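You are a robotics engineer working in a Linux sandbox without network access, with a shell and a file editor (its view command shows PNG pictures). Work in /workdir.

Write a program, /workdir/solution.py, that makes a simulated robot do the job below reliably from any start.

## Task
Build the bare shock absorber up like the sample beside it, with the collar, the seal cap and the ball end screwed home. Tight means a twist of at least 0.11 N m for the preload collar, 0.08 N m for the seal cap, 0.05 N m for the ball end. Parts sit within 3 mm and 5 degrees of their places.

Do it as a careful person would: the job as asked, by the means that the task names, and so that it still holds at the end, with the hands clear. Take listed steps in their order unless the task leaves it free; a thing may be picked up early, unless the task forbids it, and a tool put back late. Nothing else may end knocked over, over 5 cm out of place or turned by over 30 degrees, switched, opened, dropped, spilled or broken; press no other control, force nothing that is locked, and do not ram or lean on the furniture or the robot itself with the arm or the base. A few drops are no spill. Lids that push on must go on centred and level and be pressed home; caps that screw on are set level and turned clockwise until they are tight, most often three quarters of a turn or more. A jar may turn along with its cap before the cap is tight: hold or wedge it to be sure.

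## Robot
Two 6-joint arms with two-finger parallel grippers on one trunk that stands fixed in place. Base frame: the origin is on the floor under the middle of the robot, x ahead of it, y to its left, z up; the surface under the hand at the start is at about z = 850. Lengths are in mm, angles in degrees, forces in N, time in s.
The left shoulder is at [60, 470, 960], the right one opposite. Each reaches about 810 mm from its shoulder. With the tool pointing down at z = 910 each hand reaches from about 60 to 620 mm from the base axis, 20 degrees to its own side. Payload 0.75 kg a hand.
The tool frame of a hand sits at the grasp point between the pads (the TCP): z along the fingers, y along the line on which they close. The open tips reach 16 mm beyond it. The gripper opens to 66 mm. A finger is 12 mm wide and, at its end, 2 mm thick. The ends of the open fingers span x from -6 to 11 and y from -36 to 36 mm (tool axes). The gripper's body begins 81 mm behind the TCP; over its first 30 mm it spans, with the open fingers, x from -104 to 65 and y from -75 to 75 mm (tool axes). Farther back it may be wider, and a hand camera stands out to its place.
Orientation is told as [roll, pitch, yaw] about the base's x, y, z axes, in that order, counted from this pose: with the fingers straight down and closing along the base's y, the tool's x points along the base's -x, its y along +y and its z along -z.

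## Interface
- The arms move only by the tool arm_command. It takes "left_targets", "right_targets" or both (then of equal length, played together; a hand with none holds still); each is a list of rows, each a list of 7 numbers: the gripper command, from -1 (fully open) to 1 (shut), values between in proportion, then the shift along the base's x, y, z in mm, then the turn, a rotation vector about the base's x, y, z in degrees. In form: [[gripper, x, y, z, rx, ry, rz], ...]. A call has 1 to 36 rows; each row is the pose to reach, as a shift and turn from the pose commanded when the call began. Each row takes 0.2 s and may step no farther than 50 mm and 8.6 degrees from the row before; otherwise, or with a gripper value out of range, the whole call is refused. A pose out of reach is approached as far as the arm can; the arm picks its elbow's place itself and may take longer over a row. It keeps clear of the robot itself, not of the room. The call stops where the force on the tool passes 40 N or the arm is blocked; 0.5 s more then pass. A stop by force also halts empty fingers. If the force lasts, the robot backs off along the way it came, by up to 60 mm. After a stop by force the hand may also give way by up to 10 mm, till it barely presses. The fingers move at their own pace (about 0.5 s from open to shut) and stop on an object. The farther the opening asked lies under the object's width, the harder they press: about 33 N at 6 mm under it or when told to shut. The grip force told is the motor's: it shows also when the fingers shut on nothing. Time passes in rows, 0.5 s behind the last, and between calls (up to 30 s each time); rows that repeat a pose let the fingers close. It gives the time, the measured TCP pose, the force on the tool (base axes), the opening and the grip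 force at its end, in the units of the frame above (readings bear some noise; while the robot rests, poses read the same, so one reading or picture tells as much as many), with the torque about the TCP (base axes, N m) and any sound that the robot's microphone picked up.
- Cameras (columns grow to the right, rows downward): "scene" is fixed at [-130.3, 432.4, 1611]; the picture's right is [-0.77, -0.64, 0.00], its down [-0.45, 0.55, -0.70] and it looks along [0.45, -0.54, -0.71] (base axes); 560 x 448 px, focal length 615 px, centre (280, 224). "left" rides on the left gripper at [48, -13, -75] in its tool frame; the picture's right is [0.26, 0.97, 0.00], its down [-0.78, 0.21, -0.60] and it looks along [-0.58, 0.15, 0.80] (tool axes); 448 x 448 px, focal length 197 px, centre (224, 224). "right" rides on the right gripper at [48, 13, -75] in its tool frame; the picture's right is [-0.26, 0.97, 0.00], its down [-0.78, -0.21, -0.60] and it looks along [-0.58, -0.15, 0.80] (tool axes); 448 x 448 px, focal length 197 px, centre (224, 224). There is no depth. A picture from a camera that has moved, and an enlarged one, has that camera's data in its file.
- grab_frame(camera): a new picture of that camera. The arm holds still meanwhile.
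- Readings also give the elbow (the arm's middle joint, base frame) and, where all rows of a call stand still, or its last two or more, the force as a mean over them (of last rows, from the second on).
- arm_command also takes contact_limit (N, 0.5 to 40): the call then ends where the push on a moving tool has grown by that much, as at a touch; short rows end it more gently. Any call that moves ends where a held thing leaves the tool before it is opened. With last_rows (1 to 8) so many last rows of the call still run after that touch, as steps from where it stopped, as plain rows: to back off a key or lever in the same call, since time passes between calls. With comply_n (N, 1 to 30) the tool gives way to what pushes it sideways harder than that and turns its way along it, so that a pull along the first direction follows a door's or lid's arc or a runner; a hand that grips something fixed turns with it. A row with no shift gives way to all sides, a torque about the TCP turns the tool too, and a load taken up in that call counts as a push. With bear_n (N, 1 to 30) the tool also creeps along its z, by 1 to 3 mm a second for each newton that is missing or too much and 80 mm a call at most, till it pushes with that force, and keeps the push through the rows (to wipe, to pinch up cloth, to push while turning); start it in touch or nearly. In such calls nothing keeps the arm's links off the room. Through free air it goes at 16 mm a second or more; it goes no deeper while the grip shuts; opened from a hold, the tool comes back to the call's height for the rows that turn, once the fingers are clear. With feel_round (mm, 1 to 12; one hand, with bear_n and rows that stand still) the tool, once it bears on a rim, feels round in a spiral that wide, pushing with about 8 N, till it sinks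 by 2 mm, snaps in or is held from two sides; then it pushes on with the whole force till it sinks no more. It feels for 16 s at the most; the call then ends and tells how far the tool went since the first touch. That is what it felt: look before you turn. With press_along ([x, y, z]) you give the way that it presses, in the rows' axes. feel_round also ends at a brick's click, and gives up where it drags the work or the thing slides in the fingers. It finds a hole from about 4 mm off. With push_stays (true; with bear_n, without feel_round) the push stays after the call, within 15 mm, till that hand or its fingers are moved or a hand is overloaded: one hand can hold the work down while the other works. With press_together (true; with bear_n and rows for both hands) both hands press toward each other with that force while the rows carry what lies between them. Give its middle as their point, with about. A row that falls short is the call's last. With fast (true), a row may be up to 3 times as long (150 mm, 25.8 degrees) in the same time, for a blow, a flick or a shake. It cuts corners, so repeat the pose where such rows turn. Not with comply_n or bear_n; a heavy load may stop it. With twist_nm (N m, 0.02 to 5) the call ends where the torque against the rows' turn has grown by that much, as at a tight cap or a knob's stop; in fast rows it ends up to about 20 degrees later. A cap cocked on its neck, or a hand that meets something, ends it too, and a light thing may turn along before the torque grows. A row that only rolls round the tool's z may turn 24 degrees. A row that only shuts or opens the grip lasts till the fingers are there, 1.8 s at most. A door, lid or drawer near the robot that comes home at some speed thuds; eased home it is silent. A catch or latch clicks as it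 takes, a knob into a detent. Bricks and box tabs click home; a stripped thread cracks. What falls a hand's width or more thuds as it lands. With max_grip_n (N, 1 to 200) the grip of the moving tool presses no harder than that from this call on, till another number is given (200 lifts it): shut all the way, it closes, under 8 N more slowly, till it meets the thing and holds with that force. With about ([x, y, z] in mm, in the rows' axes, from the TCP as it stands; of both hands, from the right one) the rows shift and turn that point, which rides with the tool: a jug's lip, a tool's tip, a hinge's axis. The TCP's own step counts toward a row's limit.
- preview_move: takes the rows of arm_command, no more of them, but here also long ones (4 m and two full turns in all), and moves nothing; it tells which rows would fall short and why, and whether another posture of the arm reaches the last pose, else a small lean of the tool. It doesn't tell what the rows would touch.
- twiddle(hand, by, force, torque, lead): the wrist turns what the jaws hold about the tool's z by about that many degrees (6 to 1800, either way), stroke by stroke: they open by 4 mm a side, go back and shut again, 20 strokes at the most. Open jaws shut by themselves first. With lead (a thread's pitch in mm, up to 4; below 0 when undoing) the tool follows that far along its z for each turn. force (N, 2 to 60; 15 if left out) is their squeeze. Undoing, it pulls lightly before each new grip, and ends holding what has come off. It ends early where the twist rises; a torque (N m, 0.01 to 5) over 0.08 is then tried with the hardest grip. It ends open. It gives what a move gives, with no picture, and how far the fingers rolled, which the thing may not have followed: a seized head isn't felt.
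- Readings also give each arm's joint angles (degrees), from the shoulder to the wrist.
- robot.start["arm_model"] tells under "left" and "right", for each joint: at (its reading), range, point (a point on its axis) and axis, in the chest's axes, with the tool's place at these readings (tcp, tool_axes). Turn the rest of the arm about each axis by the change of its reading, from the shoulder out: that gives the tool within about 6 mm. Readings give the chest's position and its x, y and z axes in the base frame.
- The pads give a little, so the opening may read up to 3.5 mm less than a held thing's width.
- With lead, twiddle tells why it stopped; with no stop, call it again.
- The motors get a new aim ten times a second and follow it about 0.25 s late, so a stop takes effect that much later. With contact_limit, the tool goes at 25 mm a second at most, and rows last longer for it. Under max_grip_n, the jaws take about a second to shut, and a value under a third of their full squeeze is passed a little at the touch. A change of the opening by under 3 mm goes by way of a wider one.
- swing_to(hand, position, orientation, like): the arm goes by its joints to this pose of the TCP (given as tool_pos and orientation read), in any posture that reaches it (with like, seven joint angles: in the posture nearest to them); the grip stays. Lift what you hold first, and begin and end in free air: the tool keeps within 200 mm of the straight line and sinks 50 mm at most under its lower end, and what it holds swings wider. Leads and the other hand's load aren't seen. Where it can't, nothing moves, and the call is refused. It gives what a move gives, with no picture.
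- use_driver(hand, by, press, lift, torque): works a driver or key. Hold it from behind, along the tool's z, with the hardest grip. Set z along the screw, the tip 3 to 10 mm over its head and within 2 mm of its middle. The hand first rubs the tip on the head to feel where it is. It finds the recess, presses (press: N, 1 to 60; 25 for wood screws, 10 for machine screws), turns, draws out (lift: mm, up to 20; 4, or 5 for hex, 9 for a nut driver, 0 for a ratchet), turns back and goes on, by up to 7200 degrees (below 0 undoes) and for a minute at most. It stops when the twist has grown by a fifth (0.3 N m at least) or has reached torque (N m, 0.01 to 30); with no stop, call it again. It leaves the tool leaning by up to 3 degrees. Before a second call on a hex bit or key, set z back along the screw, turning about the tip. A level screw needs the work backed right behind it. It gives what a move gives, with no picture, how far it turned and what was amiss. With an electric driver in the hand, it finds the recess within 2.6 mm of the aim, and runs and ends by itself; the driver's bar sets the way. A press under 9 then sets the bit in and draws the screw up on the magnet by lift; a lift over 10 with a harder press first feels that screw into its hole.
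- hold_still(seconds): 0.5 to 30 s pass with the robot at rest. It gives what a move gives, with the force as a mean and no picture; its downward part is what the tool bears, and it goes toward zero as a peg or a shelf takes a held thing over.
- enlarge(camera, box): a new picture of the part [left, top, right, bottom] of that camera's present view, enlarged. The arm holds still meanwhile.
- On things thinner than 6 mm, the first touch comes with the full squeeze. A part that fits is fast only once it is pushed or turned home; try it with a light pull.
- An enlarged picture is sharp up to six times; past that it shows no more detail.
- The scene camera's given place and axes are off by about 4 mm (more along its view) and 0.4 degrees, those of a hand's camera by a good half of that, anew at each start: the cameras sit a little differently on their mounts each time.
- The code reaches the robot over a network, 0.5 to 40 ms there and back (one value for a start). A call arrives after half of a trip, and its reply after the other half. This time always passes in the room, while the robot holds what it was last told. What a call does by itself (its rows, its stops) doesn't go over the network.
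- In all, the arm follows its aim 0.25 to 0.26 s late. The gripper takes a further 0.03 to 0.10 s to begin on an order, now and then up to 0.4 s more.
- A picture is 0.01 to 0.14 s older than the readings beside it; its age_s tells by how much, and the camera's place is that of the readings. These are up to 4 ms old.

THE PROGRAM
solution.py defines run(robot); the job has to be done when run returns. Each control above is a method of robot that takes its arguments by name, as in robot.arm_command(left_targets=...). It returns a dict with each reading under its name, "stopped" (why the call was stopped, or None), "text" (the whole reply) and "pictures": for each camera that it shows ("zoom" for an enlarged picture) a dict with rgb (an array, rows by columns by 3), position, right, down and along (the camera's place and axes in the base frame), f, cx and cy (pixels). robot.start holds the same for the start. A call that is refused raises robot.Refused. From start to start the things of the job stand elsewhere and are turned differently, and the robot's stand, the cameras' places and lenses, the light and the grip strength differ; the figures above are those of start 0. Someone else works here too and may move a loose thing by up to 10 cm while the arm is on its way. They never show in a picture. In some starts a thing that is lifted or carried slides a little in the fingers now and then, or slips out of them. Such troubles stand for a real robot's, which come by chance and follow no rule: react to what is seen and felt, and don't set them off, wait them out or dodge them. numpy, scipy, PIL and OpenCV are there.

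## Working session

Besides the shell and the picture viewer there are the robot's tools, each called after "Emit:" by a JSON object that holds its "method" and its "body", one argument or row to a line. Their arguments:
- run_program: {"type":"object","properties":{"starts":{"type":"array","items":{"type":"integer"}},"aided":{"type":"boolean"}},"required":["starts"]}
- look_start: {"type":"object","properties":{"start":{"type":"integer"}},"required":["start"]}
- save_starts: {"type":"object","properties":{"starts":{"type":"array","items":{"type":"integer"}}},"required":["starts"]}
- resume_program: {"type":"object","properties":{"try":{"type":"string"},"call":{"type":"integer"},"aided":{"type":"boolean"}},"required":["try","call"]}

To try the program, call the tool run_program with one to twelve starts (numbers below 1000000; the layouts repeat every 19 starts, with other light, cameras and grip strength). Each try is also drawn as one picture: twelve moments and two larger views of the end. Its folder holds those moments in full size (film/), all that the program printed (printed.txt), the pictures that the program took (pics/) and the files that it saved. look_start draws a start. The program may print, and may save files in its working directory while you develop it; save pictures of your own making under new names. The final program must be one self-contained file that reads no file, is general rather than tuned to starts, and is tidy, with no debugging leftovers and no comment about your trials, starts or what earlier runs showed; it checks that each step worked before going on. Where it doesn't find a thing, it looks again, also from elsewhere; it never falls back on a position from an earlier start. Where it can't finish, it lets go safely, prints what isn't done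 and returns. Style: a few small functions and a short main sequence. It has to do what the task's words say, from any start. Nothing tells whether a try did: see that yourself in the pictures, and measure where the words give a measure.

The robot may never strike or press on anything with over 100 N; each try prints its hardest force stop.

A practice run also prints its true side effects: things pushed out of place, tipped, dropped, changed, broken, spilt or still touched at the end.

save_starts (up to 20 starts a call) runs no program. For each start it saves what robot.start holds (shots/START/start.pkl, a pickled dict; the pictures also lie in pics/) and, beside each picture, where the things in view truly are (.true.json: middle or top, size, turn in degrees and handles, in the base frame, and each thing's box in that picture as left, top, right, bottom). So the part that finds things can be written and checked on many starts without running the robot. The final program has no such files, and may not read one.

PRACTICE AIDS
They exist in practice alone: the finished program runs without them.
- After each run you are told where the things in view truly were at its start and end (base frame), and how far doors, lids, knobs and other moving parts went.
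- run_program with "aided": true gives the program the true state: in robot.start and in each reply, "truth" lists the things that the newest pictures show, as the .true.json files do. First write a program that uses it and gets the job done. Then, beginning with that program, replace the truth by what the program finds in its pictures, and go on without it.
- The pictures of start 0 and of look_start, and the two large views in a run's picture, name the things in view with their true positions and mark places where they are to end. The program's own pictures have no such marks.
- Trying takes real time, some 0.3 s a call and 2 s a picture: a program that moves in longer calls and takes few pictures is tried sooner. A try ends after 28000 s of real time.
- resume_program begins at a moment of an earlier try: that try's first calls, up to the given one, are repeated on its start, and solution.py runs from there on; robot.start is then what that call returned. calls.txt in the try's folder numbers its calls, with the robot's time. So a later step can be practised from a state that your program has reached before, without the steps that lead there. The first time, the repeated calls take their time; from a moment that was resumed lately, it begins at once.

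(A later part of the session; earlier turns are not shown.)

```bash
cd /workdir; cat src/c_vision.py src/d_arm.py
```

```text
# ---------------------------------------------------------------- finding shapes in pictures
# T is the pose of a shape in the camera's frame; a doubt is a twist in the shape's frame.

def camera_pose(pic):
    return pose(pic["position"], turn(turn_vector(np.c_[pic["right"], pic["down"], pic["along"]])))


def project(pic, X):
    return X[..., :2] / np.maximum(X[..., 2:], 1.0) * pic["f"] + [pic["cx"], pic["cy"]]


def pixels(pic, X):
    """Rows and columns of these points in a map that has a border of one pixel round the picture."""
    uv = np.clip(project(pic, X) + 1, 0, np.array(pic["rgb"].shape[1::-1]) + 1).astype(int)
    return uv[..., 1], uv[..., 0]


def enlarged(robot, camera, X, margin):
    """A new picture that just shows the points X (camera frame)."""
    whole = robot.start["pictures"][camera]
    uv, full = project(whole, X), np.array(whole["rgb"].shape[1::-1])
    low, high = np.clip(uv.min(0) - margin, 0, full), np.clip(uv.max(0) + margin, 0, full)
    size = int(np.clip((high - low).max(), 75, full.min()))
    left, top = (int(a) for a in np.clip((low + high - size) / 2, 0, full - size))
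    if size > 420:
        return robot.grab_frame(camera=camera)["pictures"][camera]
    return robot.enlarge(camera=camera, box=[left, top, left + size, top + size])["pictures"]["zoom"]


def smooth(pic):
    if "smooth" not in pic:
        pic["smooth"] = cv2.GaussianBlur(pic["rgb"].astype(np.float32), (0, 0), 0.8)
    return pic["smooth"]


def colour_map(pic, colour):
    if colour not in pic:
        r, g, b = np.log(smooth(pic) + 12).transpose(2, 0, 1)
        red, blue, light = r - g, b - g, r - np.percentile(r, 75)
        pale = (abs(red) < 0.33) & (abs(blue + 0.1) < 0.27)
        masks = {"purple": (red > 0.15) & (blue > 0.1), "red": (red > 0.38) & (abs(blue + 0.1) < 0.3),
                 "green": (red < -0.05) & (blue < 0.1), "blue": (red < 0.1) & (blue > 0.05) & (light < -0.3),
                 "silver": pale & (light > -0.5), "grey": pale & (light > -0.9),
                 "black": (light < -0.6) & (blue < 0.15) & (red > -0.15)}
        pic[colour] = np.pad(masks[colour], 1)
    return pic[colour]


def colour_share(pic, thing, T, shifts=np.zeros(3)):
    """The share of the thing's spots that have its colour, for each of these shifts (camera frame)."""
    return colour_map(pic, thing.colour)[pixels(pic, apply(T, thing.spots) + shifts[..., None, :])].mean(-1)


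def in_picture(pic, T, edges):
    """The edge points that show in the picture, their pixels, and the edges' normals there."""
    X = apply(T, edges[:, :3])
    uv = project(pic, X)
    along = unit(project(pic, apply(T, edges[:, :3] + 0.1 * edges[:, 3:])) - uv)
    shown = ((uv > 3) & (uv < np.array(pic["rgb"].shape[1::-1]) - 3)).all(1)
    if "hides" in pic:
        shown &= ~pic["hides"](X)
    return edges[shown, :3], uv[shown], along[shown][:, ::-1] * [-1, 1]


def edge_cost(pic, X, normals, near):
    """From 0 to 1, how far the points X (camera frame) lie from edges that have these normals."""
    if "distances" not in pic:
        gx, gy = cv2.Sobel(smooth(pic), -1, 1, 0), cv2.Sobel(smooth(pic), -1, 0, 1)
        edge = cv2.Canny(gx.astype(np.int16), gy.astype(np.int16), 30, 60, L2gradient=True) > 0
        angle = 0.5 * np.arctan2(2 * (gx * gy).sum(2), (gx * gx - gy * gy).sum(2))
        masks = [~edge | (abs(np.sin(angle - k * np.pi / 12)) > 0.3) for k in range(12)]
        maps = [cv2.distanceTransform(np.uint8(mask), cv2.DIST_L2, 3) for mask in masks]
        pic["distances"] = np.pad(maps, ((0, 0), (1, 1), (1, 1)), constant_values=99)
    bins = np.round(np.arctan2(normals[..., 1], normals[..., 0]) / np.pi * 12).astype(int) % 12
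    return np.minimum(pic["distances"][(bins, *pixels(pic, X))] / near, 1).mean(-1)


def likeness(pic, shape, T):
    """From 0 to 1, how well the shape's edges lie on those of the picture."""
    edges = shape(inv(T)[:3, 3])
    X, _, normals = in_picture(pic, T, edges)
    if len(X) < 10:
        return 0.0
    return (1 - edge_cost(pic, apply(T, X), normals, max(2.5, pic["f"] / T[2, 3]))) * min(1, len(X) / len(edges) / 0.7)


def likely_poses(pic, camera, thing, rests, places, near):
    """The places at which the thing, lying in one of these ways, fits best: as (cost, pose), best first."""
    view, found = inv(camera), []
    for rest in rests:
        left = places[colour_share(pic, thing, view @ rest, places @ view[:3, :3].T) > 0.35]
        while len(left):   # a patch at a time, as the shape changes with the direction of view
            close = norm(left - left[0], axis=1) < 50
            patch, left = left[close], left[~close]
            T = view @ pose(patch.mean(0)) @ rest
            edges = thing.shape(inv(T)[:3, 3])
            X, _, normals = (a[::max(1, len(a) // 60)] for a in in_picture(pic, T, edges))
            if len(X) > min(50, 0.5 * len(edges)):
                shifts = (patch - patch.mean(0)) @ view[:3, :3].T
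                costs = edge_cost(pic, apply(T, X) + shifts[:, None], normals, near)
                costs += 0.3 * (1 - np.minimum(colour_share(pic, thing, T, shifts) / 0.7, 1))
                found.append((costs.min(), pose(patch[costs.argmin()]) @ rest))
    return sorted(found, key=lambda item: item[0])


def search_pose(pic, shape, T, doubt):
    """Coarse search round T by evolving a crowd of guesses. Gives the cost and the pose."""
    X, _, normals = (a[::max(1, len(a) // 130)] for a in in_picture(pic, T, shape(inv(T)[:3, 3])))
    if len(X) < 10:
        return 1.0, T
    middle, rng = T @ pose(X.mean(0)), np.random.default_rng(0)
    guesses = rng.normal(size=(8000, 6)) * doubt
    for heat in 0.82 ** np.arange(14):
        moved = apply(middle, (X - X.mean(0)) @ turn(guesses[:, 3:]).transpose(0, 2, 1) + guesses[:, None, :3])
        near = max(2.0, 0.3 * max(doubt[:3]) * heat * pic["f"] / middle[2, 3])
        cost = edge_cost(pic, moved, normals, near) + 0.003 * ((guesses / doubt) ** 2).sum(1)
        best = np.argsort(cost)[:60]
        a, b, c = guesses[rng.choice(best, (3, 1000))]
        noise = rng.normal(size=a.shape) * doubt * heat * [0.1, 0.1, 0.15, 0.2, 0.2, 0.2]
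        guesses = np.vstack([guesses[best], a + 0.4 * (b - c) + noise])
    return cost.min(), middle @ twist(guesses[0]) @ pose(-X.mean(0))


def nearest_edges(pic, uv, normals, reach):
    """Offset along each normal to the best edge nearby, and that edge's strength."""
    s = np.arange(-reach - 1, reach + 1.01, 0.5)
    P, aside = uv[:, None] + s[:, None] * normals[:, None] - 0.5, normals[:, None, ::-1] * [-1, 1]
    profile = np.mean([cv2.remap(smooth(pic), (P + k * aside).astype(np.float32), None, cv2.INTER_CUBIC,
                                 borderMode=cv2.BORDER_REPLICATE) for k in (-1.5, 0, 1.5)], axis=0)
    slope = norm(profile[:, 2:] - profile[:, :-2], axis=2)
    a, b, c, s = slope[:, :-2], slope[:, 1:-1], slope[:, 2:], s[2:-2]
    score = np.sqrt(b) * (b >= a) * (b >= c) * np.exp(-(s / reach) ** 2)
    k = np.arange(len(uv)), score.argmax(1)
    return s[k[1]] + 0.25 * (a - c)[k] / np.minimum((a - 2 * b + c)[k], -1e-6), b[k] * (score[k] > 0)


def fit_edges(pic, shape, T, expected, doubt):
    """Refines T. Gives the share of the edges that were found, the pose and its information matrix."""
    prior = np.diag(1 / np.square(doubt))
    for reach in (1.5, 1, 0.7, 0.5, 0.4, 0.35, 0.35):
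        edges = shape(inv(T)[:3, 3])
        X, uv, normals = in_picture(pic, T, edges)
        if len(X) < 10:
            return 0.0, T, prior
        C = apply(T, X)
        reach = max(1.8, reach * pic["f"] / np.median(C[:, 2]))
        offsets, strength = nearest_edges(pic, uv, normals, reach)
        slopes = (np.c_[normals, -(normals * C[:, :2]).sum(1) / C[:, 2]] * pic["f"] / C[:, 2:]) @ T[:3, :3]
        A, r = (a[strength > 3] / (0.3 * reach) for a in (np.c_[slopes, np.radians(np.cross(X, slopes))], offsets))
        x, pull = np.zeros(6), prior @ untwist(inv(T) @ expected)
        for _ in range(6):
            weighted = A.T * 0.3 / (1 + (r - A @ x) ** 2) ** 2
            x = np.linalg.solve(weighted @ A + prior, weighted @ r + pull)
        T = T @ twist(x)
    return (abs(r - A @ x) < 1.1).sum() / max(len(X), 0.7 * len(edges)), T, weighted @ A


def locate(pic, shape, guesses, doubt):
    """The best fit near any of the guesses, as fit_edges gives it."""
    doubt = np.array(doubt, float)
    coarse = sorted(((*search_pose(pic, shape, T, doubt), T) for T in guesses), key=lambda item: item[0])
    return max((fit_edges(pic, shape, T, guess, doubt) for _, T, guess in coarse[:3]), key=lambda fit: fit[0])


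# ---------------------------------------------------------------- an arm

JOINTS = [0, 1, 3, 4, 5, 6]
FRICTION = np.array([0.2, 0.55, 0.55, 0.08, 0.1, 0.4])   # how far each joint trails its command
SAG = np.array([0, -0.8, -0.7, 0, 0, 0])                 # how far it has to lead, to bear the arm's weight
CALIBRATION_DOUBT = np.array([1.5, 0.6, 0.8, 3, 1.5, 2, 15, 15, 3, 0.5, 0.5, 0.5, 0.25, 0.25, 0.25])
MODEL_NOISE = np.diag(np.square([0.6, 0.6, 0.6, 0.1, 0.1, 0.1]))
STIFFNESS = 75.0   # of shoulder and elbow, in N mm for each square degree
FULL_WIDTH = 66.0
REACH = 595.0   # from shoulder to wrist, with the elbow still bent


class Arm:
    """One arm with its hand and camera. Poses are true poses: readings corrected by the calibration."""

    def __init__(self, robot, side):
        self.robot, self.side, self.reading = robot, side, robot.start
        model = robot.start["arm_model"][side]
        chest = pose(robot.start["chest position"], np.transpose(robot.start["chest axes"]))
        self.zero, self.limits = np.array(model["at"])[JOINTS], np.array(model["range"])[JOINTS]
        self.limits[4, 0] = 16   # with the wrist straight, its joints cannot follow a path
        self.points = apply(chest, model["point"])[JOINTS]
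        self.axes = unit(np.array(model["axis"]) @ chest[:3, :3].T)[JOINTS]
        self.first = chest @ pose(model["tcp"], turn(turn_vector(np.transpose(model["tool_axes"]))))
        self.shoulder, self.wrist = self.points[1], apply(inv(self.first), self.points[4])
        self.mount = inv(self.first) @ camera_pose(robot.start["pictures"][side])
        self.calibration = np.zeros(15)   # joint offsets, shift of the base, twist of the camera
        self.fix = np.eye(4)              # what the last sighting showed beyond the calibration
        self.sightings = []
        self.command = self.inverse(pose(self.read("tool_pos") + 6 * UP, DOWNWARD), self.angles())[0]
        self.sag = self.command - self.angles()
        self.opening, self.parked = FULL_WIDTH, False
        self.held = None
        self.grip, self.spin = np.eye(4), np.eye(4)   # the held part's pose in the tool's frame is their product

    # kinematics

    def forward(self, q):
        """The tool's pose at joint angles q, and its change with them."""
        T, axes, points = np.eye(4), [], []
        for axis, point, R in zip(self.axes, self.points, turn(self.axes * (q - self.zero)[:, None])):
            axes.append(T[:3, :3] @ axis)
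            points.append(apply(T, point))
            T = T @ about(point, R)
        T = T @ self.first
        return T, np.c_[np.radians(np.cross(axes, T[:3, 3] - points)), axes].T

    def inverse(self, T, q):
        """Joint angles near q for the uncorrected pose T, and by how much they miss it."""
        for _ in range(40):
            now, J = self.forward(q)
            miss = step_between(now, T)
            if norm(miss) < 0.01:
                break
            step = np.linalg.solve(J.T @ J + 1e-3 * np.eye(6), J.T @ miss)
            q = q + step * min(1, 25 / abs(step).max())
            q[2] = max(q[2], 14)
        return q, norm(miss)

    def uncorrected(self, T):
        return pose(-self.calibration[6:9]) @ inv(self.fix) @ T

    def slack(self, T):
        """How much farther than to the pose T the arm could stretch."""
        return REACH - norm(apply(self.uncorrected(T), self.wrist) - self.shoulder)

    def angles_for(self, T, near=None, spare=0):
        """The joint readings at which the tool truly has the pose T, or None if it is out of reach."""
        if self.slack(T) < spare - 3:
            return None
        offsets, T = self.calibration[:6], self.uncorrected(T)
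        if near is None:
            way, first = T[:2, 3] - self.shoulder[:2], self.first[:2, 3] - self.shoulder[:2]
            near = np.array([self.zero[0] + (heading(way) - heading(first)) * self.axes[0, 2], 15, 80, 0, 85, 0])
            roll = untwist(inv(self.forward(near)[0]) @ T)[5] * np.sign(self.axes[5] @ self.first[:3, 2])
            near[5] = np.clip(roll, -170, 170)
        q, miss = self.inverse(T, near + offsets)
        q = q - offsets
        inside = (q > self.limits[:, 0] + 3 + spare).all() and (q < self.limits[:, 1] - 3 - spare).all()
        return q if miss < 0.3 and inside else None

    def read(self, name):
        return np.array(self.reading[f"{self.side}_{name}"])

    def angles(self):
        """The joint angles, made finer by the reading of the tool's place."""
        q = self.read("joint angles")[JOINTS]
        T, J = self.forward(q)
        return q + J[:3].T @ np.linalg.solve(J[:3] @ J[:3].T + np.eye(3), self.read("tool_pos") - T[:3, 3])

    def calibrated(self, q, calibration):
        return pose(calibration[6:9]) @ self.forward(q + calibration[:6])[0]

    def pose_at(self, q):
        return self.fix @ self.calibrated(q, self.calibration)

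    def tool(self):
        return self.pose_at(self.angles())

    def lens(self):
        return twist(self.calibration[9:]) @ self.mount

    def tips(self):
        return apply(self.tool(), [0, 0, TIPS])

    def camera(self):
        return self.tool() @ self.lens()

    # motion

    def send(self, commands, turn_limit=8.0, **options):
        """Commands these joint angles in turn, in rows that are short enough."""
        rows, last = [], self.command
        for q in commands:
            step = step_between(self.forward(last)[0], self.forward(q)[0])
            n = int(max(norm(step[:3]) / 46, norm(step[3:]) / turn_limit, abs(q - last).max() / 23)) + 1
            rows, last = rows + [last + (q - last) * (k + 1) / n for k in range(n)], q
        for piece in np.array_split(rows + rows[-1:], len(rows) // 36 + 1):
            origin, gripper = self.forward(self.command)[0], 1 - 2 * self.opening / FULL_WIDTH
            targets = [[gripper, *step_between(origin, self.forward(q)[0])] for q in piece]
            self.reading = self.robot.arm_command(**{f"{self.side}_targets": targets}, **options)
            self.command = piece[-1]
            if self.reading["stopped"] or abs(self.command - self.angles()).max() > 9:
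                self.command, self.sag = self.angles(), SAG
                raise Trouble(self.reading["stopped"] or f"the {self.side} arm was held up")

    def play(self, path, touching=False):
        """Goes through these joint angles, each joint's command leading by its sag and friction."""
        before, commands = self.angles(), []
        lag = np.clip(self.command - self.sag - before, -FRICTION, FRICTION) * [0.5, 0.5, 0.5, 1, 1, 0.5]
        for a, b in zip([before, *path], path):
            lag = np.where(abs(b - a) > 0.02, np.sign(b - a) * FRICTION, lag)
            commands.append(b + self.sag + lag)
        self.send(commands)
        if not touching:
            lag = self.command - self.sag - self.angles()
            self.sag = self.sag + lag - np.clip(lag, -FRICTION, FRICTION)

    def path_to(self, goal, pace, q0):
        """Joint angles along a straight line from q0 to the pose, pace mm apart."""
        T0, q1 = self.pose_at(q0), self.angles_for(goal)
        if q1 is None:
            raise Trouble(f"the {self.side} arm does not reach {goal[:3, 3].round()}")
        way = goal[:3, 3] - T0[:3, 3]
        turning = max(norm(step_between(T0, goal)[3:]), abs((q1 - q0)[5]) - abs((q1 - q0)[0]))
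        n, path = int(max(norm(way) / pace, turning / 6)) + 1, []
        for t in np.arange(1, n + 1) / n:
            t = t - 0.25 * np.sin(2 * np.pi * t) / (2 * np.pi)
            near = q0 + t * (q1 - q0)
            q = self.angles_for(pose(T0[:3, 3] + t * way, self.pose_at(near)[:3, :3]), near, spare=-5)
            path.append(near if q is None else q)
        return path

    def move(self, *goals, pace=35, touching=False):
        """Goes straight from pose to pose."""
        path = [self.angles()]
        for goal in goals:
            path += self.path_to(goal, pace, path[-1]) + [self.angles_for(goal)] * (goal is not goals[-1])
        self.play(path[1:], touching)

    def nudge(self, shift, lever, least):
        """Shifts the point at lever (tool frame) with the wrist, which is finest, or up and down with the elbow too."""
        q = self.angles()
        T, J = self.forward(q + self.calibration[:6])
        J = (J[:3] + np.radians(np.cross(J[3:].T, T[:3, :3] @ lever)).T)[:len(shift), 5 - len(shift):5]
        change = np.linalg.solve(J, shift)
        q[5 - len(shift):5] += change * (abs(change) * norm(J, axis=0) > least)
        self.play([q])

    def settle(self, goal, within=0.55, height_within=1.2, lever=(0, 0, TIPS), tries=25):
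        """Comes to rest with the point at lever where it is in the goal."""
        for k in range(tries):
            miss = apply(goal, lever) - apply(self.tool(), lever)
            if k < 3 and (norm(miss) > 3.5 or norm(step_between(self.tool(), goal)[3:]) > 1.5):
                self.move(goal)
            elif abs(miss[2]) > height_within:
                self.nudge(miss, lever, 0)
            elif norm(miss[:2]) > within:
                self.nudge(miss[:2], lever, 0.6 * within)
            else:
                break

    def come_down(self, goal):
        """Aims from just over the goal, then sinks to it without pushing long on what it may touch there."""
        self.move(raised(goal, 7), pace=12)
        self.settle(raised(goal, 6), 1.2, 2.5)
        self.settle(goal, 2.0, 1.0, tries=4)

    def roll(self, by, step=23.0):
        """Turns the hand about its own axis, anticlockwise from above."""
        self.send([self.command + [0, 0, 0, 0, 0, np.sign(self.axes[5, 2]) * by]], step)

    def press(self, force):
        """Leans down on what the hand touches, by about this force beyond the joints' friction."""
        q, down = self.angles(), -self.forward(self.angles())[1][2]
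        lead = np.sign(down) * FRICTION + force * down / STIFFNESS
        self.send([np.where([0, 1, 1, 0, 0, 0], q + self.sag + lead, self.command)])

    def twist(self):
        """The torque with which the wrist turns the hand clockwise, friction included."""
        return -self.read("wrist_torque") @ self.tool()[:3, 2]

    def set_opening(self, opening, **options):
        self.opening = float(np.clip(opening, 0, FULL_WIDTH))
        rows = [[1 - 2 * self.opening / FULL_WIDTH, 0, 0, 0, 0, 0, 0]] * 2
        self.reading = self.robot.arm_command(**{f"{self.side}_targets": rows}, **options)
        return float(self.read("width"))

    # sight

    def look(self, points, margin=6, past_load=False):
        """A picture enlarged to show these points. It knows what the hand, and its load, hide in it."""
        lens, width, load, grip = self.lens(), self.read("width"), past_load and self.held, self.grip

        def hides(X):
            rays = apply(lens, unit(X)[:, None] * np.arange(30, 170, 1.0)[:, None])
            hidden = in_fingers(rays, width)
            if load:
                hidden |= in_column(apply(inv(grip), rays), [(load.radius + 1.5, z) for z in (-1, load.height + 1)])
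            return hidden.any(1)
        return dict(enlarged(self.robot, self.side, apply(inv(self.camera()), points), margin), hides=hides)

    def find_fingers(self):
        """Finds from the fingertips how the camera really sits on the hand."""
        edges = finger_edges(self.read("width"))
        pic = enlarged(self.robot, self.side, apply(inv(self.mount), edges[:, :3]), 12)
        share, T, _ = locate(pic, lambda eye: edges, [inv(self.mount)], (2.5, 2.5, 2.5, 0.05, 0.05, 0.05))
        if share < 0.6:
            raise Trouble(f"the {self.side} camera does not show the fingertips")
        self.mount = inv(T)

    def calibrate(self, anchor, seen, information):
        """Takes in that the pose anchor was seen at seen in the camera's frame."""
        noise = inv(information + 1e-3 * np.eye(6))
        self.sightings.append((self.angles(), seen, np.linalg.cholesky(inv(noise + MODEL_NOISE)).T))

        def miss(x, q, seen):
            return untwist(inv(anchor) @ self.calibrated(q, x) @ twist(x[9:]) @ self.mount @ seen)

        def misses(x):
            return np.r_[np.ravel([weight @ miss(x, q, seen) for q, seen, weight in self.sightings]), x / CALIBRATION_DOUBT]
        self.calibration = least_squares(misses, self.calibration, loss="soft_l1", f_scale=2, max_nfev=8).x
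        rest = MODEL_NOISE @ inv(MODEL_NOISE + noise) @ miss(self.calibration, self.angles(), seen)
        self.fix = anchor @ inv(twist(rest)) @ inv(anchor)
```

```bash
cd /workdir; cat src/e_plan.py src/f_bench.py src/g_see.py
```

```text
# ---------------------------------------------------------------- planning grasps

TABLE = 850.0
CARRY_HEIGHT = 172.0   # over the table: clear of the sample
HAND_BOXES = np.array([[-35, 0, -112, 35, 76, -77], [30, 0, -105, 68, 28, -60], [-115, 0, -160, -30, 28, -90],
                       [-35, 0, -220, 35, 35, -110]], float)
FINGER_BOXES = np.array([[-6, 0, 8, 12, 8, TIPS], [-11, 0, -7, 17, 15, 8], [-17, 0, -27, 23, 25, -7],
                         [-26, 0, -77, 26, 30, -27]], float)


def hand_boxes(opening):
    """One half of the hand, as low and high corners in the tool's frame."""
    return np.vstack([HAND_BOXES, FINGER_BOXES + np.array([0, 1, 0] * 2) * opening / 2])


def corners(boxes):
    return np.array([[b[i], s * b[4], b[k]] for b in boxes for i in (0, 3) for s in (-1, 1) for k in (2, 5)])


def clearance(T, opening, balls):
    """How far the hand stays from obstacles that are given as rows of [centre, radius]."""
    X, boxes = apply(inv(T), balls[:, :3])[:, None], hand_boxes(opening)
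    X[..., 1] = abs(X[..., 1])
    outside = np.maximum(boxes[:, :3] - X, X - boxes[:, 3:])
    return (norm(np.maximum(outside, 0), axis=2) + np.minimum(outside.max(2), 0) - balls[:, 3:]).min()


def column_balls(P, profile):
    r, z = np.transpose(profile)
    heights = np.linspace(min(r[0], z[-1]) / 2, z[-1] - min(r[-1], z[-1]) / 2, int(z[-1] / 6) + 1)
    return np.c_[apply(P, heights[:, None] * UP), np.interp(heights, z, r)]


def stand_balls(S):
    rim = [line([s * 27, -45, 2], [s * 27, 140, 2], 24) for s in (-1, 1)]
    rim += [line([-30, y, 2], [30, y, 2], 8) for y in (-42, 137)]
    rim += [line([s * 15, y - 22, 19], [s * 15, y + 22, 19], 6) for s in (-1, 1) for y in (0, SAMPLE_Y)]
    X = apply(S, np.vstack(rim)[:, :3])
    return np.vstack([np.c_[X, np.full(len(X), 3.0)], column_balls(S @ pose([0, SAMPLE_Y, 0]), SAMPLE)])


def lowest_tip(T, width=0):
    return apply(T, [[x, s * width / 2, TIPS] for x in (-1.6, 8.2) for s in (-1, 1)])[:, 2].min()


def grip_for(hold, lean, off_axis=2.5):
    """A part's footing in the tool's frame, when it is taken at this height by a hand that leans by so much."""
    R = turn([0, -lean, 0]) @ DOWNWARD
    T = pose(hold * UP - R @ [off_axis, 0, TIPS - 3], R)
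    return inv(raised(T, max(0, min(hold - 3, 3.2) - lowest_tip(T))))


def overhang(arm):
    """How much higher the held part has to be let go, for the fingertips to stay over what it will rest on."""
    return max(0, 1 - lowest_tip(inv(arm.grip), arm.read("width")))


def holding(P, yaw, grip):
    """The tool's pose when a part that is held with this grip is at P, turned about its axis by yaw."""
    return P @ pose(R=turn(yaw * UP)) @ inv(grip)


def within_reach(arm, T, pivot=(0, 0, TIPS)):
    """T, leaning outwards about the pivot (tool frame) as little as the arm needs."""
    point = apply(T, pivot)
    axis = unit(np.cross(point - arm.shoulder, UP))
    for lean in range(0, 50, 2):
        leaning = about(point, turn(lean * axis)) @ T
        if arm.slack(leaning) > 0:
            break
    return leaning


def aloft(arm, T):
    """T raised until the fingers and what they hold are over everything."""
    lowest = min(apply(T, [0, 0, TIPS])[2], (T @ arm.grip)[2, 3] if arm.held else np.inf)
    return within_reach(arm, raised(T, max(0, TABLE + CARRY_HEIGHT - lowest)))


def bearing(arm, point):
    return heading(point - arm.shoulder)


def lookout(arm, target, height, swing=0):
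    """A pose in which the fingers point at the target from this far."""
    T = pose(target + (height + TIPS) * UP, turn((bearing(arm, target) / 2 + swing) * UP) @ DOWNWARD)
    return within_reach(arm, T, (0, 0, height + TIPS))


def strain(arm, T, opening, room, least=4.0):
    """How awkward the pose is in the room, which is (obstacles, far end of the free bench)."""
    balls, far = room
    twisted = np.degrees(np.arccos(unit(T[:2, 0]) @ unit(arm.shoulder[:2] - apply(T, arm.wrist)[:2])))
    if arm.slack(T) < 2 or twisted > 162:
        return np.inf
    X = apply(T, corners(hand_boxes(opening)))
    gap = min(clearance(T, opening, balls), X[:8 * len(HAND_BOXES), 2].min() - TABLE)
    if gap < least:
        return np.inf
    return max(0, 20 - gap) ** 2 / 40 + max(0, X[:, 0].max() - far) ** 2 / 150 + (twisted / 120) ** 2


def best_yaw(arm, places, grip, opening, room, yaws=range(-180, 180, 10)):
    """The cost and yaw of the easiest way to hold a part at each of these places."""
    options = [(sum(strain(arm, holding(P, yaw, grip), opening, room) for P in places) / len(places), yaw)
               for yaw in yaws]
    for cost, yaw in sorted(options):
        if cost < np.inf and all(arm.angles_for(holding(P, yaw, grip), spare=3) is not None for P in places):
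            return cost, yaw
    return np.inf, 0


# ---------------------------------------------------------------- the bench

TILES = [(10, y, 0) for y in (-60, 150, -260, 330)] + [   # places to look at from the stand, and the hand's swing
    (x, y, swing) for x, swing in ((-70, 40), (100, -40)) for y in (40, -140, 220, -320, 400)]


class Bench:
    """What is known of the bench: where the stand and the loose parts are, and what is mounted."""

    def __init__(self, robot):
        self.robot = robot
        self.arms = [Arm(robot, "left"), Arm(robot, "right")]
        self.stand, self.model, self.loose = None, Stand(), {}
        self.tiles = cycle(TILES)
        self.lost = set()   # parts that have gone missing, and may have fallen over
        self.far = 0.0   # the bench is known to be free up to this x

    def nearest_arm(self, point):
        return min(self.arms, key=lambda arm: norm(arm.shoulder - point) + 60 * (not arm.sightings))

    def room(self, part, mounting=False):
        """The obstacles to the hand while it takes this part from the table, or mounts it."""
        balls = [stand_balls(self.stand)] + [column_balls(P, p.profile) for p, P in self.loose.items() if p is not part]
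        if mounting:   # the shaft goes between the fingers, up to the palm
            balls.append(column_balls(self.stand, BARE)[-8:] - [0, 0, 0, 9])
        else:
            balls.append(column_balls(self.stand, BARE))
            balls += [column_balls(raised(self.stand, p.seat), p.profile) for p in self.model.mounted]
        return np.vstack(balls), self.far

    def travel(self, arm, T):
        """Brings the hand over T by way of the carrying height, with the other arm out of the way."""
        for other in self.arms:
            if other is not arm and not other.parked:
                self.park(other)
        arm.parked = False
        arm.move(aloft(arm, arm.tool()), aloft(arm, T))

    def park(self, arm):
        arm.move(aloft(arm, arm.tool()), pose(arm.shoulder + [220, 0, 200], DOWNWARD))
        arm.parked = True


# ---------------------------------------------------------------- finding the stand and the parts

STAND_BOX = [[-32, -47, 0], [32, -47, 0], [-32, 142, 0], [32, 142, 0], [0, 0, 140], [0, SAMPLE_Y, 150]]


def grid(centre, half_x, half_y, step):
    return centre + np.mgrid[-half_x:half_x:step, -half_y:half_y:step, 0:1].reshape(3, -1).T


def spun(angles):
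    return [pose(R=turn(angle * UP)) for angle in angles]


def level(T, z):
    return pose([T[0, 3], T[1, 3], z], uprighting(T[:3, 2]) @ T[:3, :3])


def cameras_on_table(bench):
    """Names one camera after the other that may show the stand, and takes it there."""
    for arm in bench.arms:
        bench.park(arm)
    yield "scene"
    for share in (0.2, 0.6):
        for arm in bench.arms:
            bench.travel(arm, lookout(arm, np.array([340, share * arm.shoulder[1], TABLE]), 280))
            yield arm.side


def find_stand(bench):
    places = grid(np.array([400, 0, TABLE]), 250, 500, 2.5)
    for name in cameras_on_table(bench):
        pic = bench.robot.grab_frame(camera=name)["pictures"][name]
        camera = camera_pose(pic)
        for _, S in likely_poses(pic, camera, bench.model, spun(range(0, 360, 5)), places, 3.0)[:4]:
            close_up = enlarged(bench.robot, name, apply(inv(camera) @ S, STAND_BOX), 12)
            share, T, _ = locate(close_up, bench.model.shape, [inv(camera) @ S], (5, 5, 2, 0.7, 0.7, 3))
            if share > 0.5:
                bench.stand = level(camera @ T, TABLE)
                return
    raise Trouble("no camera shows the stand")


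def sight_stand(bench, arm):
    """Looks at the stand, and corrects the arm's calibration by it."""
    top, pic = pose(SHAFT_TOP * UP), arm.look(apply(bench.stand, STAND_BOX), 12, past_load=True)
    guess = inv(arm.camera()) @ bench.stand @ top
    for doubt in (4, 10, 18, 28)[0 if arm.sightings else 2:]:
        share, T, information = locate(pic, placed(bench.model.shape, inv(top)), [guess], [doubt] * 3 + [doubt / 5] * 3)
        if share > 0.5:
            return arm.calibrate(bench.stand @ top, T, information)
    raise Trouble(f"the {arm.side} camera does not show the stand")


def prepare(bench, arm):
    """Calibrates an arm before its first use."""
    for y, height, swing in ((50, 250, 0), (0, CARRY_HEIGHT, -50), (60, CARRY_HEIGHT, 60))[len(arm.sightings):]:
        bench.travel(arm, lookout(arm, apply(bench.stand, [-15, y, 0]), height, swing))
        if not arm.sightings:
            arm.find_fingers()
        sight_stand(bench, arm)


def see_part(arm, part, P, doubt, shape=None, ways=(np.eye(4),), sure=0.5, colour=0.0):
    """The share of its edges, and the pose near P, in which a close look shows the part; else 0 and None."""
    outline = np.vstack([circle(part.radius + 2 * doubt[0], z, 8) for z in (-doubt[2], part.height + doubt[2])])
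    pic, camera, shape = arm.look(apply(P, outline[:, :3])), arm.camera(), shape or part.shape
    share, T, _ = locate(pic, shape, [inv(camera) @ P @ way for way in ways], doubt)
    if likeness(pic, shape, T) > sure and colour_share(pic, part, T) >= colour:
        return share, camera @ T
    return 0, None


def recognise(arm, part, P):
    """The pose near P in which the part, and nothing else, is seen from afar; or None."""
    doubt, ways = (2, 2, 0.4, 0.2, 0.2, part.spin_doubt), spun(part.spins[::2])
    if lies(P):
        doubt, flip = (2, 2, 2, 6, 6, part.spin_doubt), about(part.height / 2 * UP, turn([180, 0, 0]))
        ways += [flip @ way for way in ways]
    return see_part(arm, part, P, doubt, ways=ways, sure=part.sure, colour=0.44)[1]


def see_below(arm, part, P):
    """Measures, from close by, where the part is under the hand."""
    doubt = (2.5, 2.5, 3, 4, 4) if lies(P) else (3, 3, 1.5, 0.2, 0.2)
    share, P = see_part(arm, part, P, (*doubt, part.spin_doubt), ways=spun(part.spins[::2]))
    if not share:
        raise Trouble(f"the {part.name} does not show under the hand")
    return P if lies(P) else level(P, P[2, 3])


def see_held(arm):
    """Measures how the part sits between the fingers."""
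    part, P = arm.held, arm.tool() @ arm.grip
    shape = placed(part.shape, arm.spin)
    fits = [see_part(arm, part, P, (1.5, 0.7, 1.5, 2, 2, part.spin_doubt / 4), shape),
            see_part(arm, part, P, (5, 1.5, 7, 15, 22, part.spin_doubt), shape, spun(part.spins))]
    share, P = fits[int(fits[1][0] > fits[0][0] + 0.1)]
    if not share:
        raise Trouble(f"the {part.name} does not show between the fingers")
    grip = inv(arm.tool()) @ P
    slide = inv(arm.grip) @ grip
    spin = pose(R=turn(untwist(slide)[5] * UP))
    arm.grip, arm.spin = grip @ inv(spin), spin @ arm.spin
    if tilt_of(slide) > 6:
        raise Trouble(f"the {part.name} has tilted between the fingers")


def find_in(bench, arm, pic, part, places):
    """The pose in which the picture shows the part at one of these places, or None."""
    standing = spun(part.spins)
    lying = [yaw @ part.on_side @ spin for yaw in spun(range(0, 360, 10)) for spin in standing[::4]]
    for rests in (standing, lying) if part in bench.lost else (standing,):
        for cost, P in likely_poses(pic, arm.camera(), part, rests, places, 2.5)[:2]:
            if cost < 0.6 and (P := recognise(arm, part, P)) is not None:
                return P if lies(P) else level(P, TABLE)
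    return None


def scan(bench, arm, centre, parts):
    """Looks for these parts on the table round the centre. Notes, and gives, those that it finds."""
    pic, places = arm.look(centre + circle(120, 0, 8)[:, :3]), grid(centre, 170, 170, 1.0)
    x, y, _ = apply(inv(bench.stand), places).T
    places, found = places[(abs(x) > 32) | (abs(y - SAMPLE_Y / 2) > 95)], []
    for part in parts:
        if (P := find_in(bench, arm, pic, part, places)) is not None:
            bench.loose[part] = P
            found.append(part)
            if part not in bench.lost:
                bench.far = max(bench.far, P[0, 3] + 25)
    return found


def search(bench, parts):
    """Looks over the table, from one place after the other, until these parts are found."""
    for _ in TILES:
        missing = [part for part in parts if part not in bench.loose]
        if not missing:
            return
        x, y, swing = next(bench.tiles)
        centre = apply(bench.stand, [x, y, 0])
        arm = bench.nearest_arm(centre)
        prepare(bench, arm)
        bench.travel(arm, lookout(arm, centre, 255, swing))
        scan(bench, arm, centre, missing)


def gap_to_seat(bench, part):
    """How far over its seat the part sits on the shock, or None if it is not on it."""
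    arm = bench.nearest_arm(bench.stand[:3, 3])
    prepare(bench, arm)
    bench.travel(arm, lookout(arm, apply(bench.stand, [-60, 0, 0]), CARRY_HEIGHT))
    arm.set_opening(FULL_WIDTH)
    sight_stand(bench, arm)
    P = raised(bench.stand, part.seat + (1.5 if part.tight else 0))

    def shape(eye):
        return unhidden(part.shape(eye), eye, lambda X: bench.model.solid(X + (P[2, 3] - TABLE) * UP))
    share, seen = see_part(arm, part, P, (0.2, 0.2, 2, 0.5, 0.5, part.spin_doubt), shape, spun(part.spins))
    return seen[2, 3] - TABLE - part.seat if share else None
```

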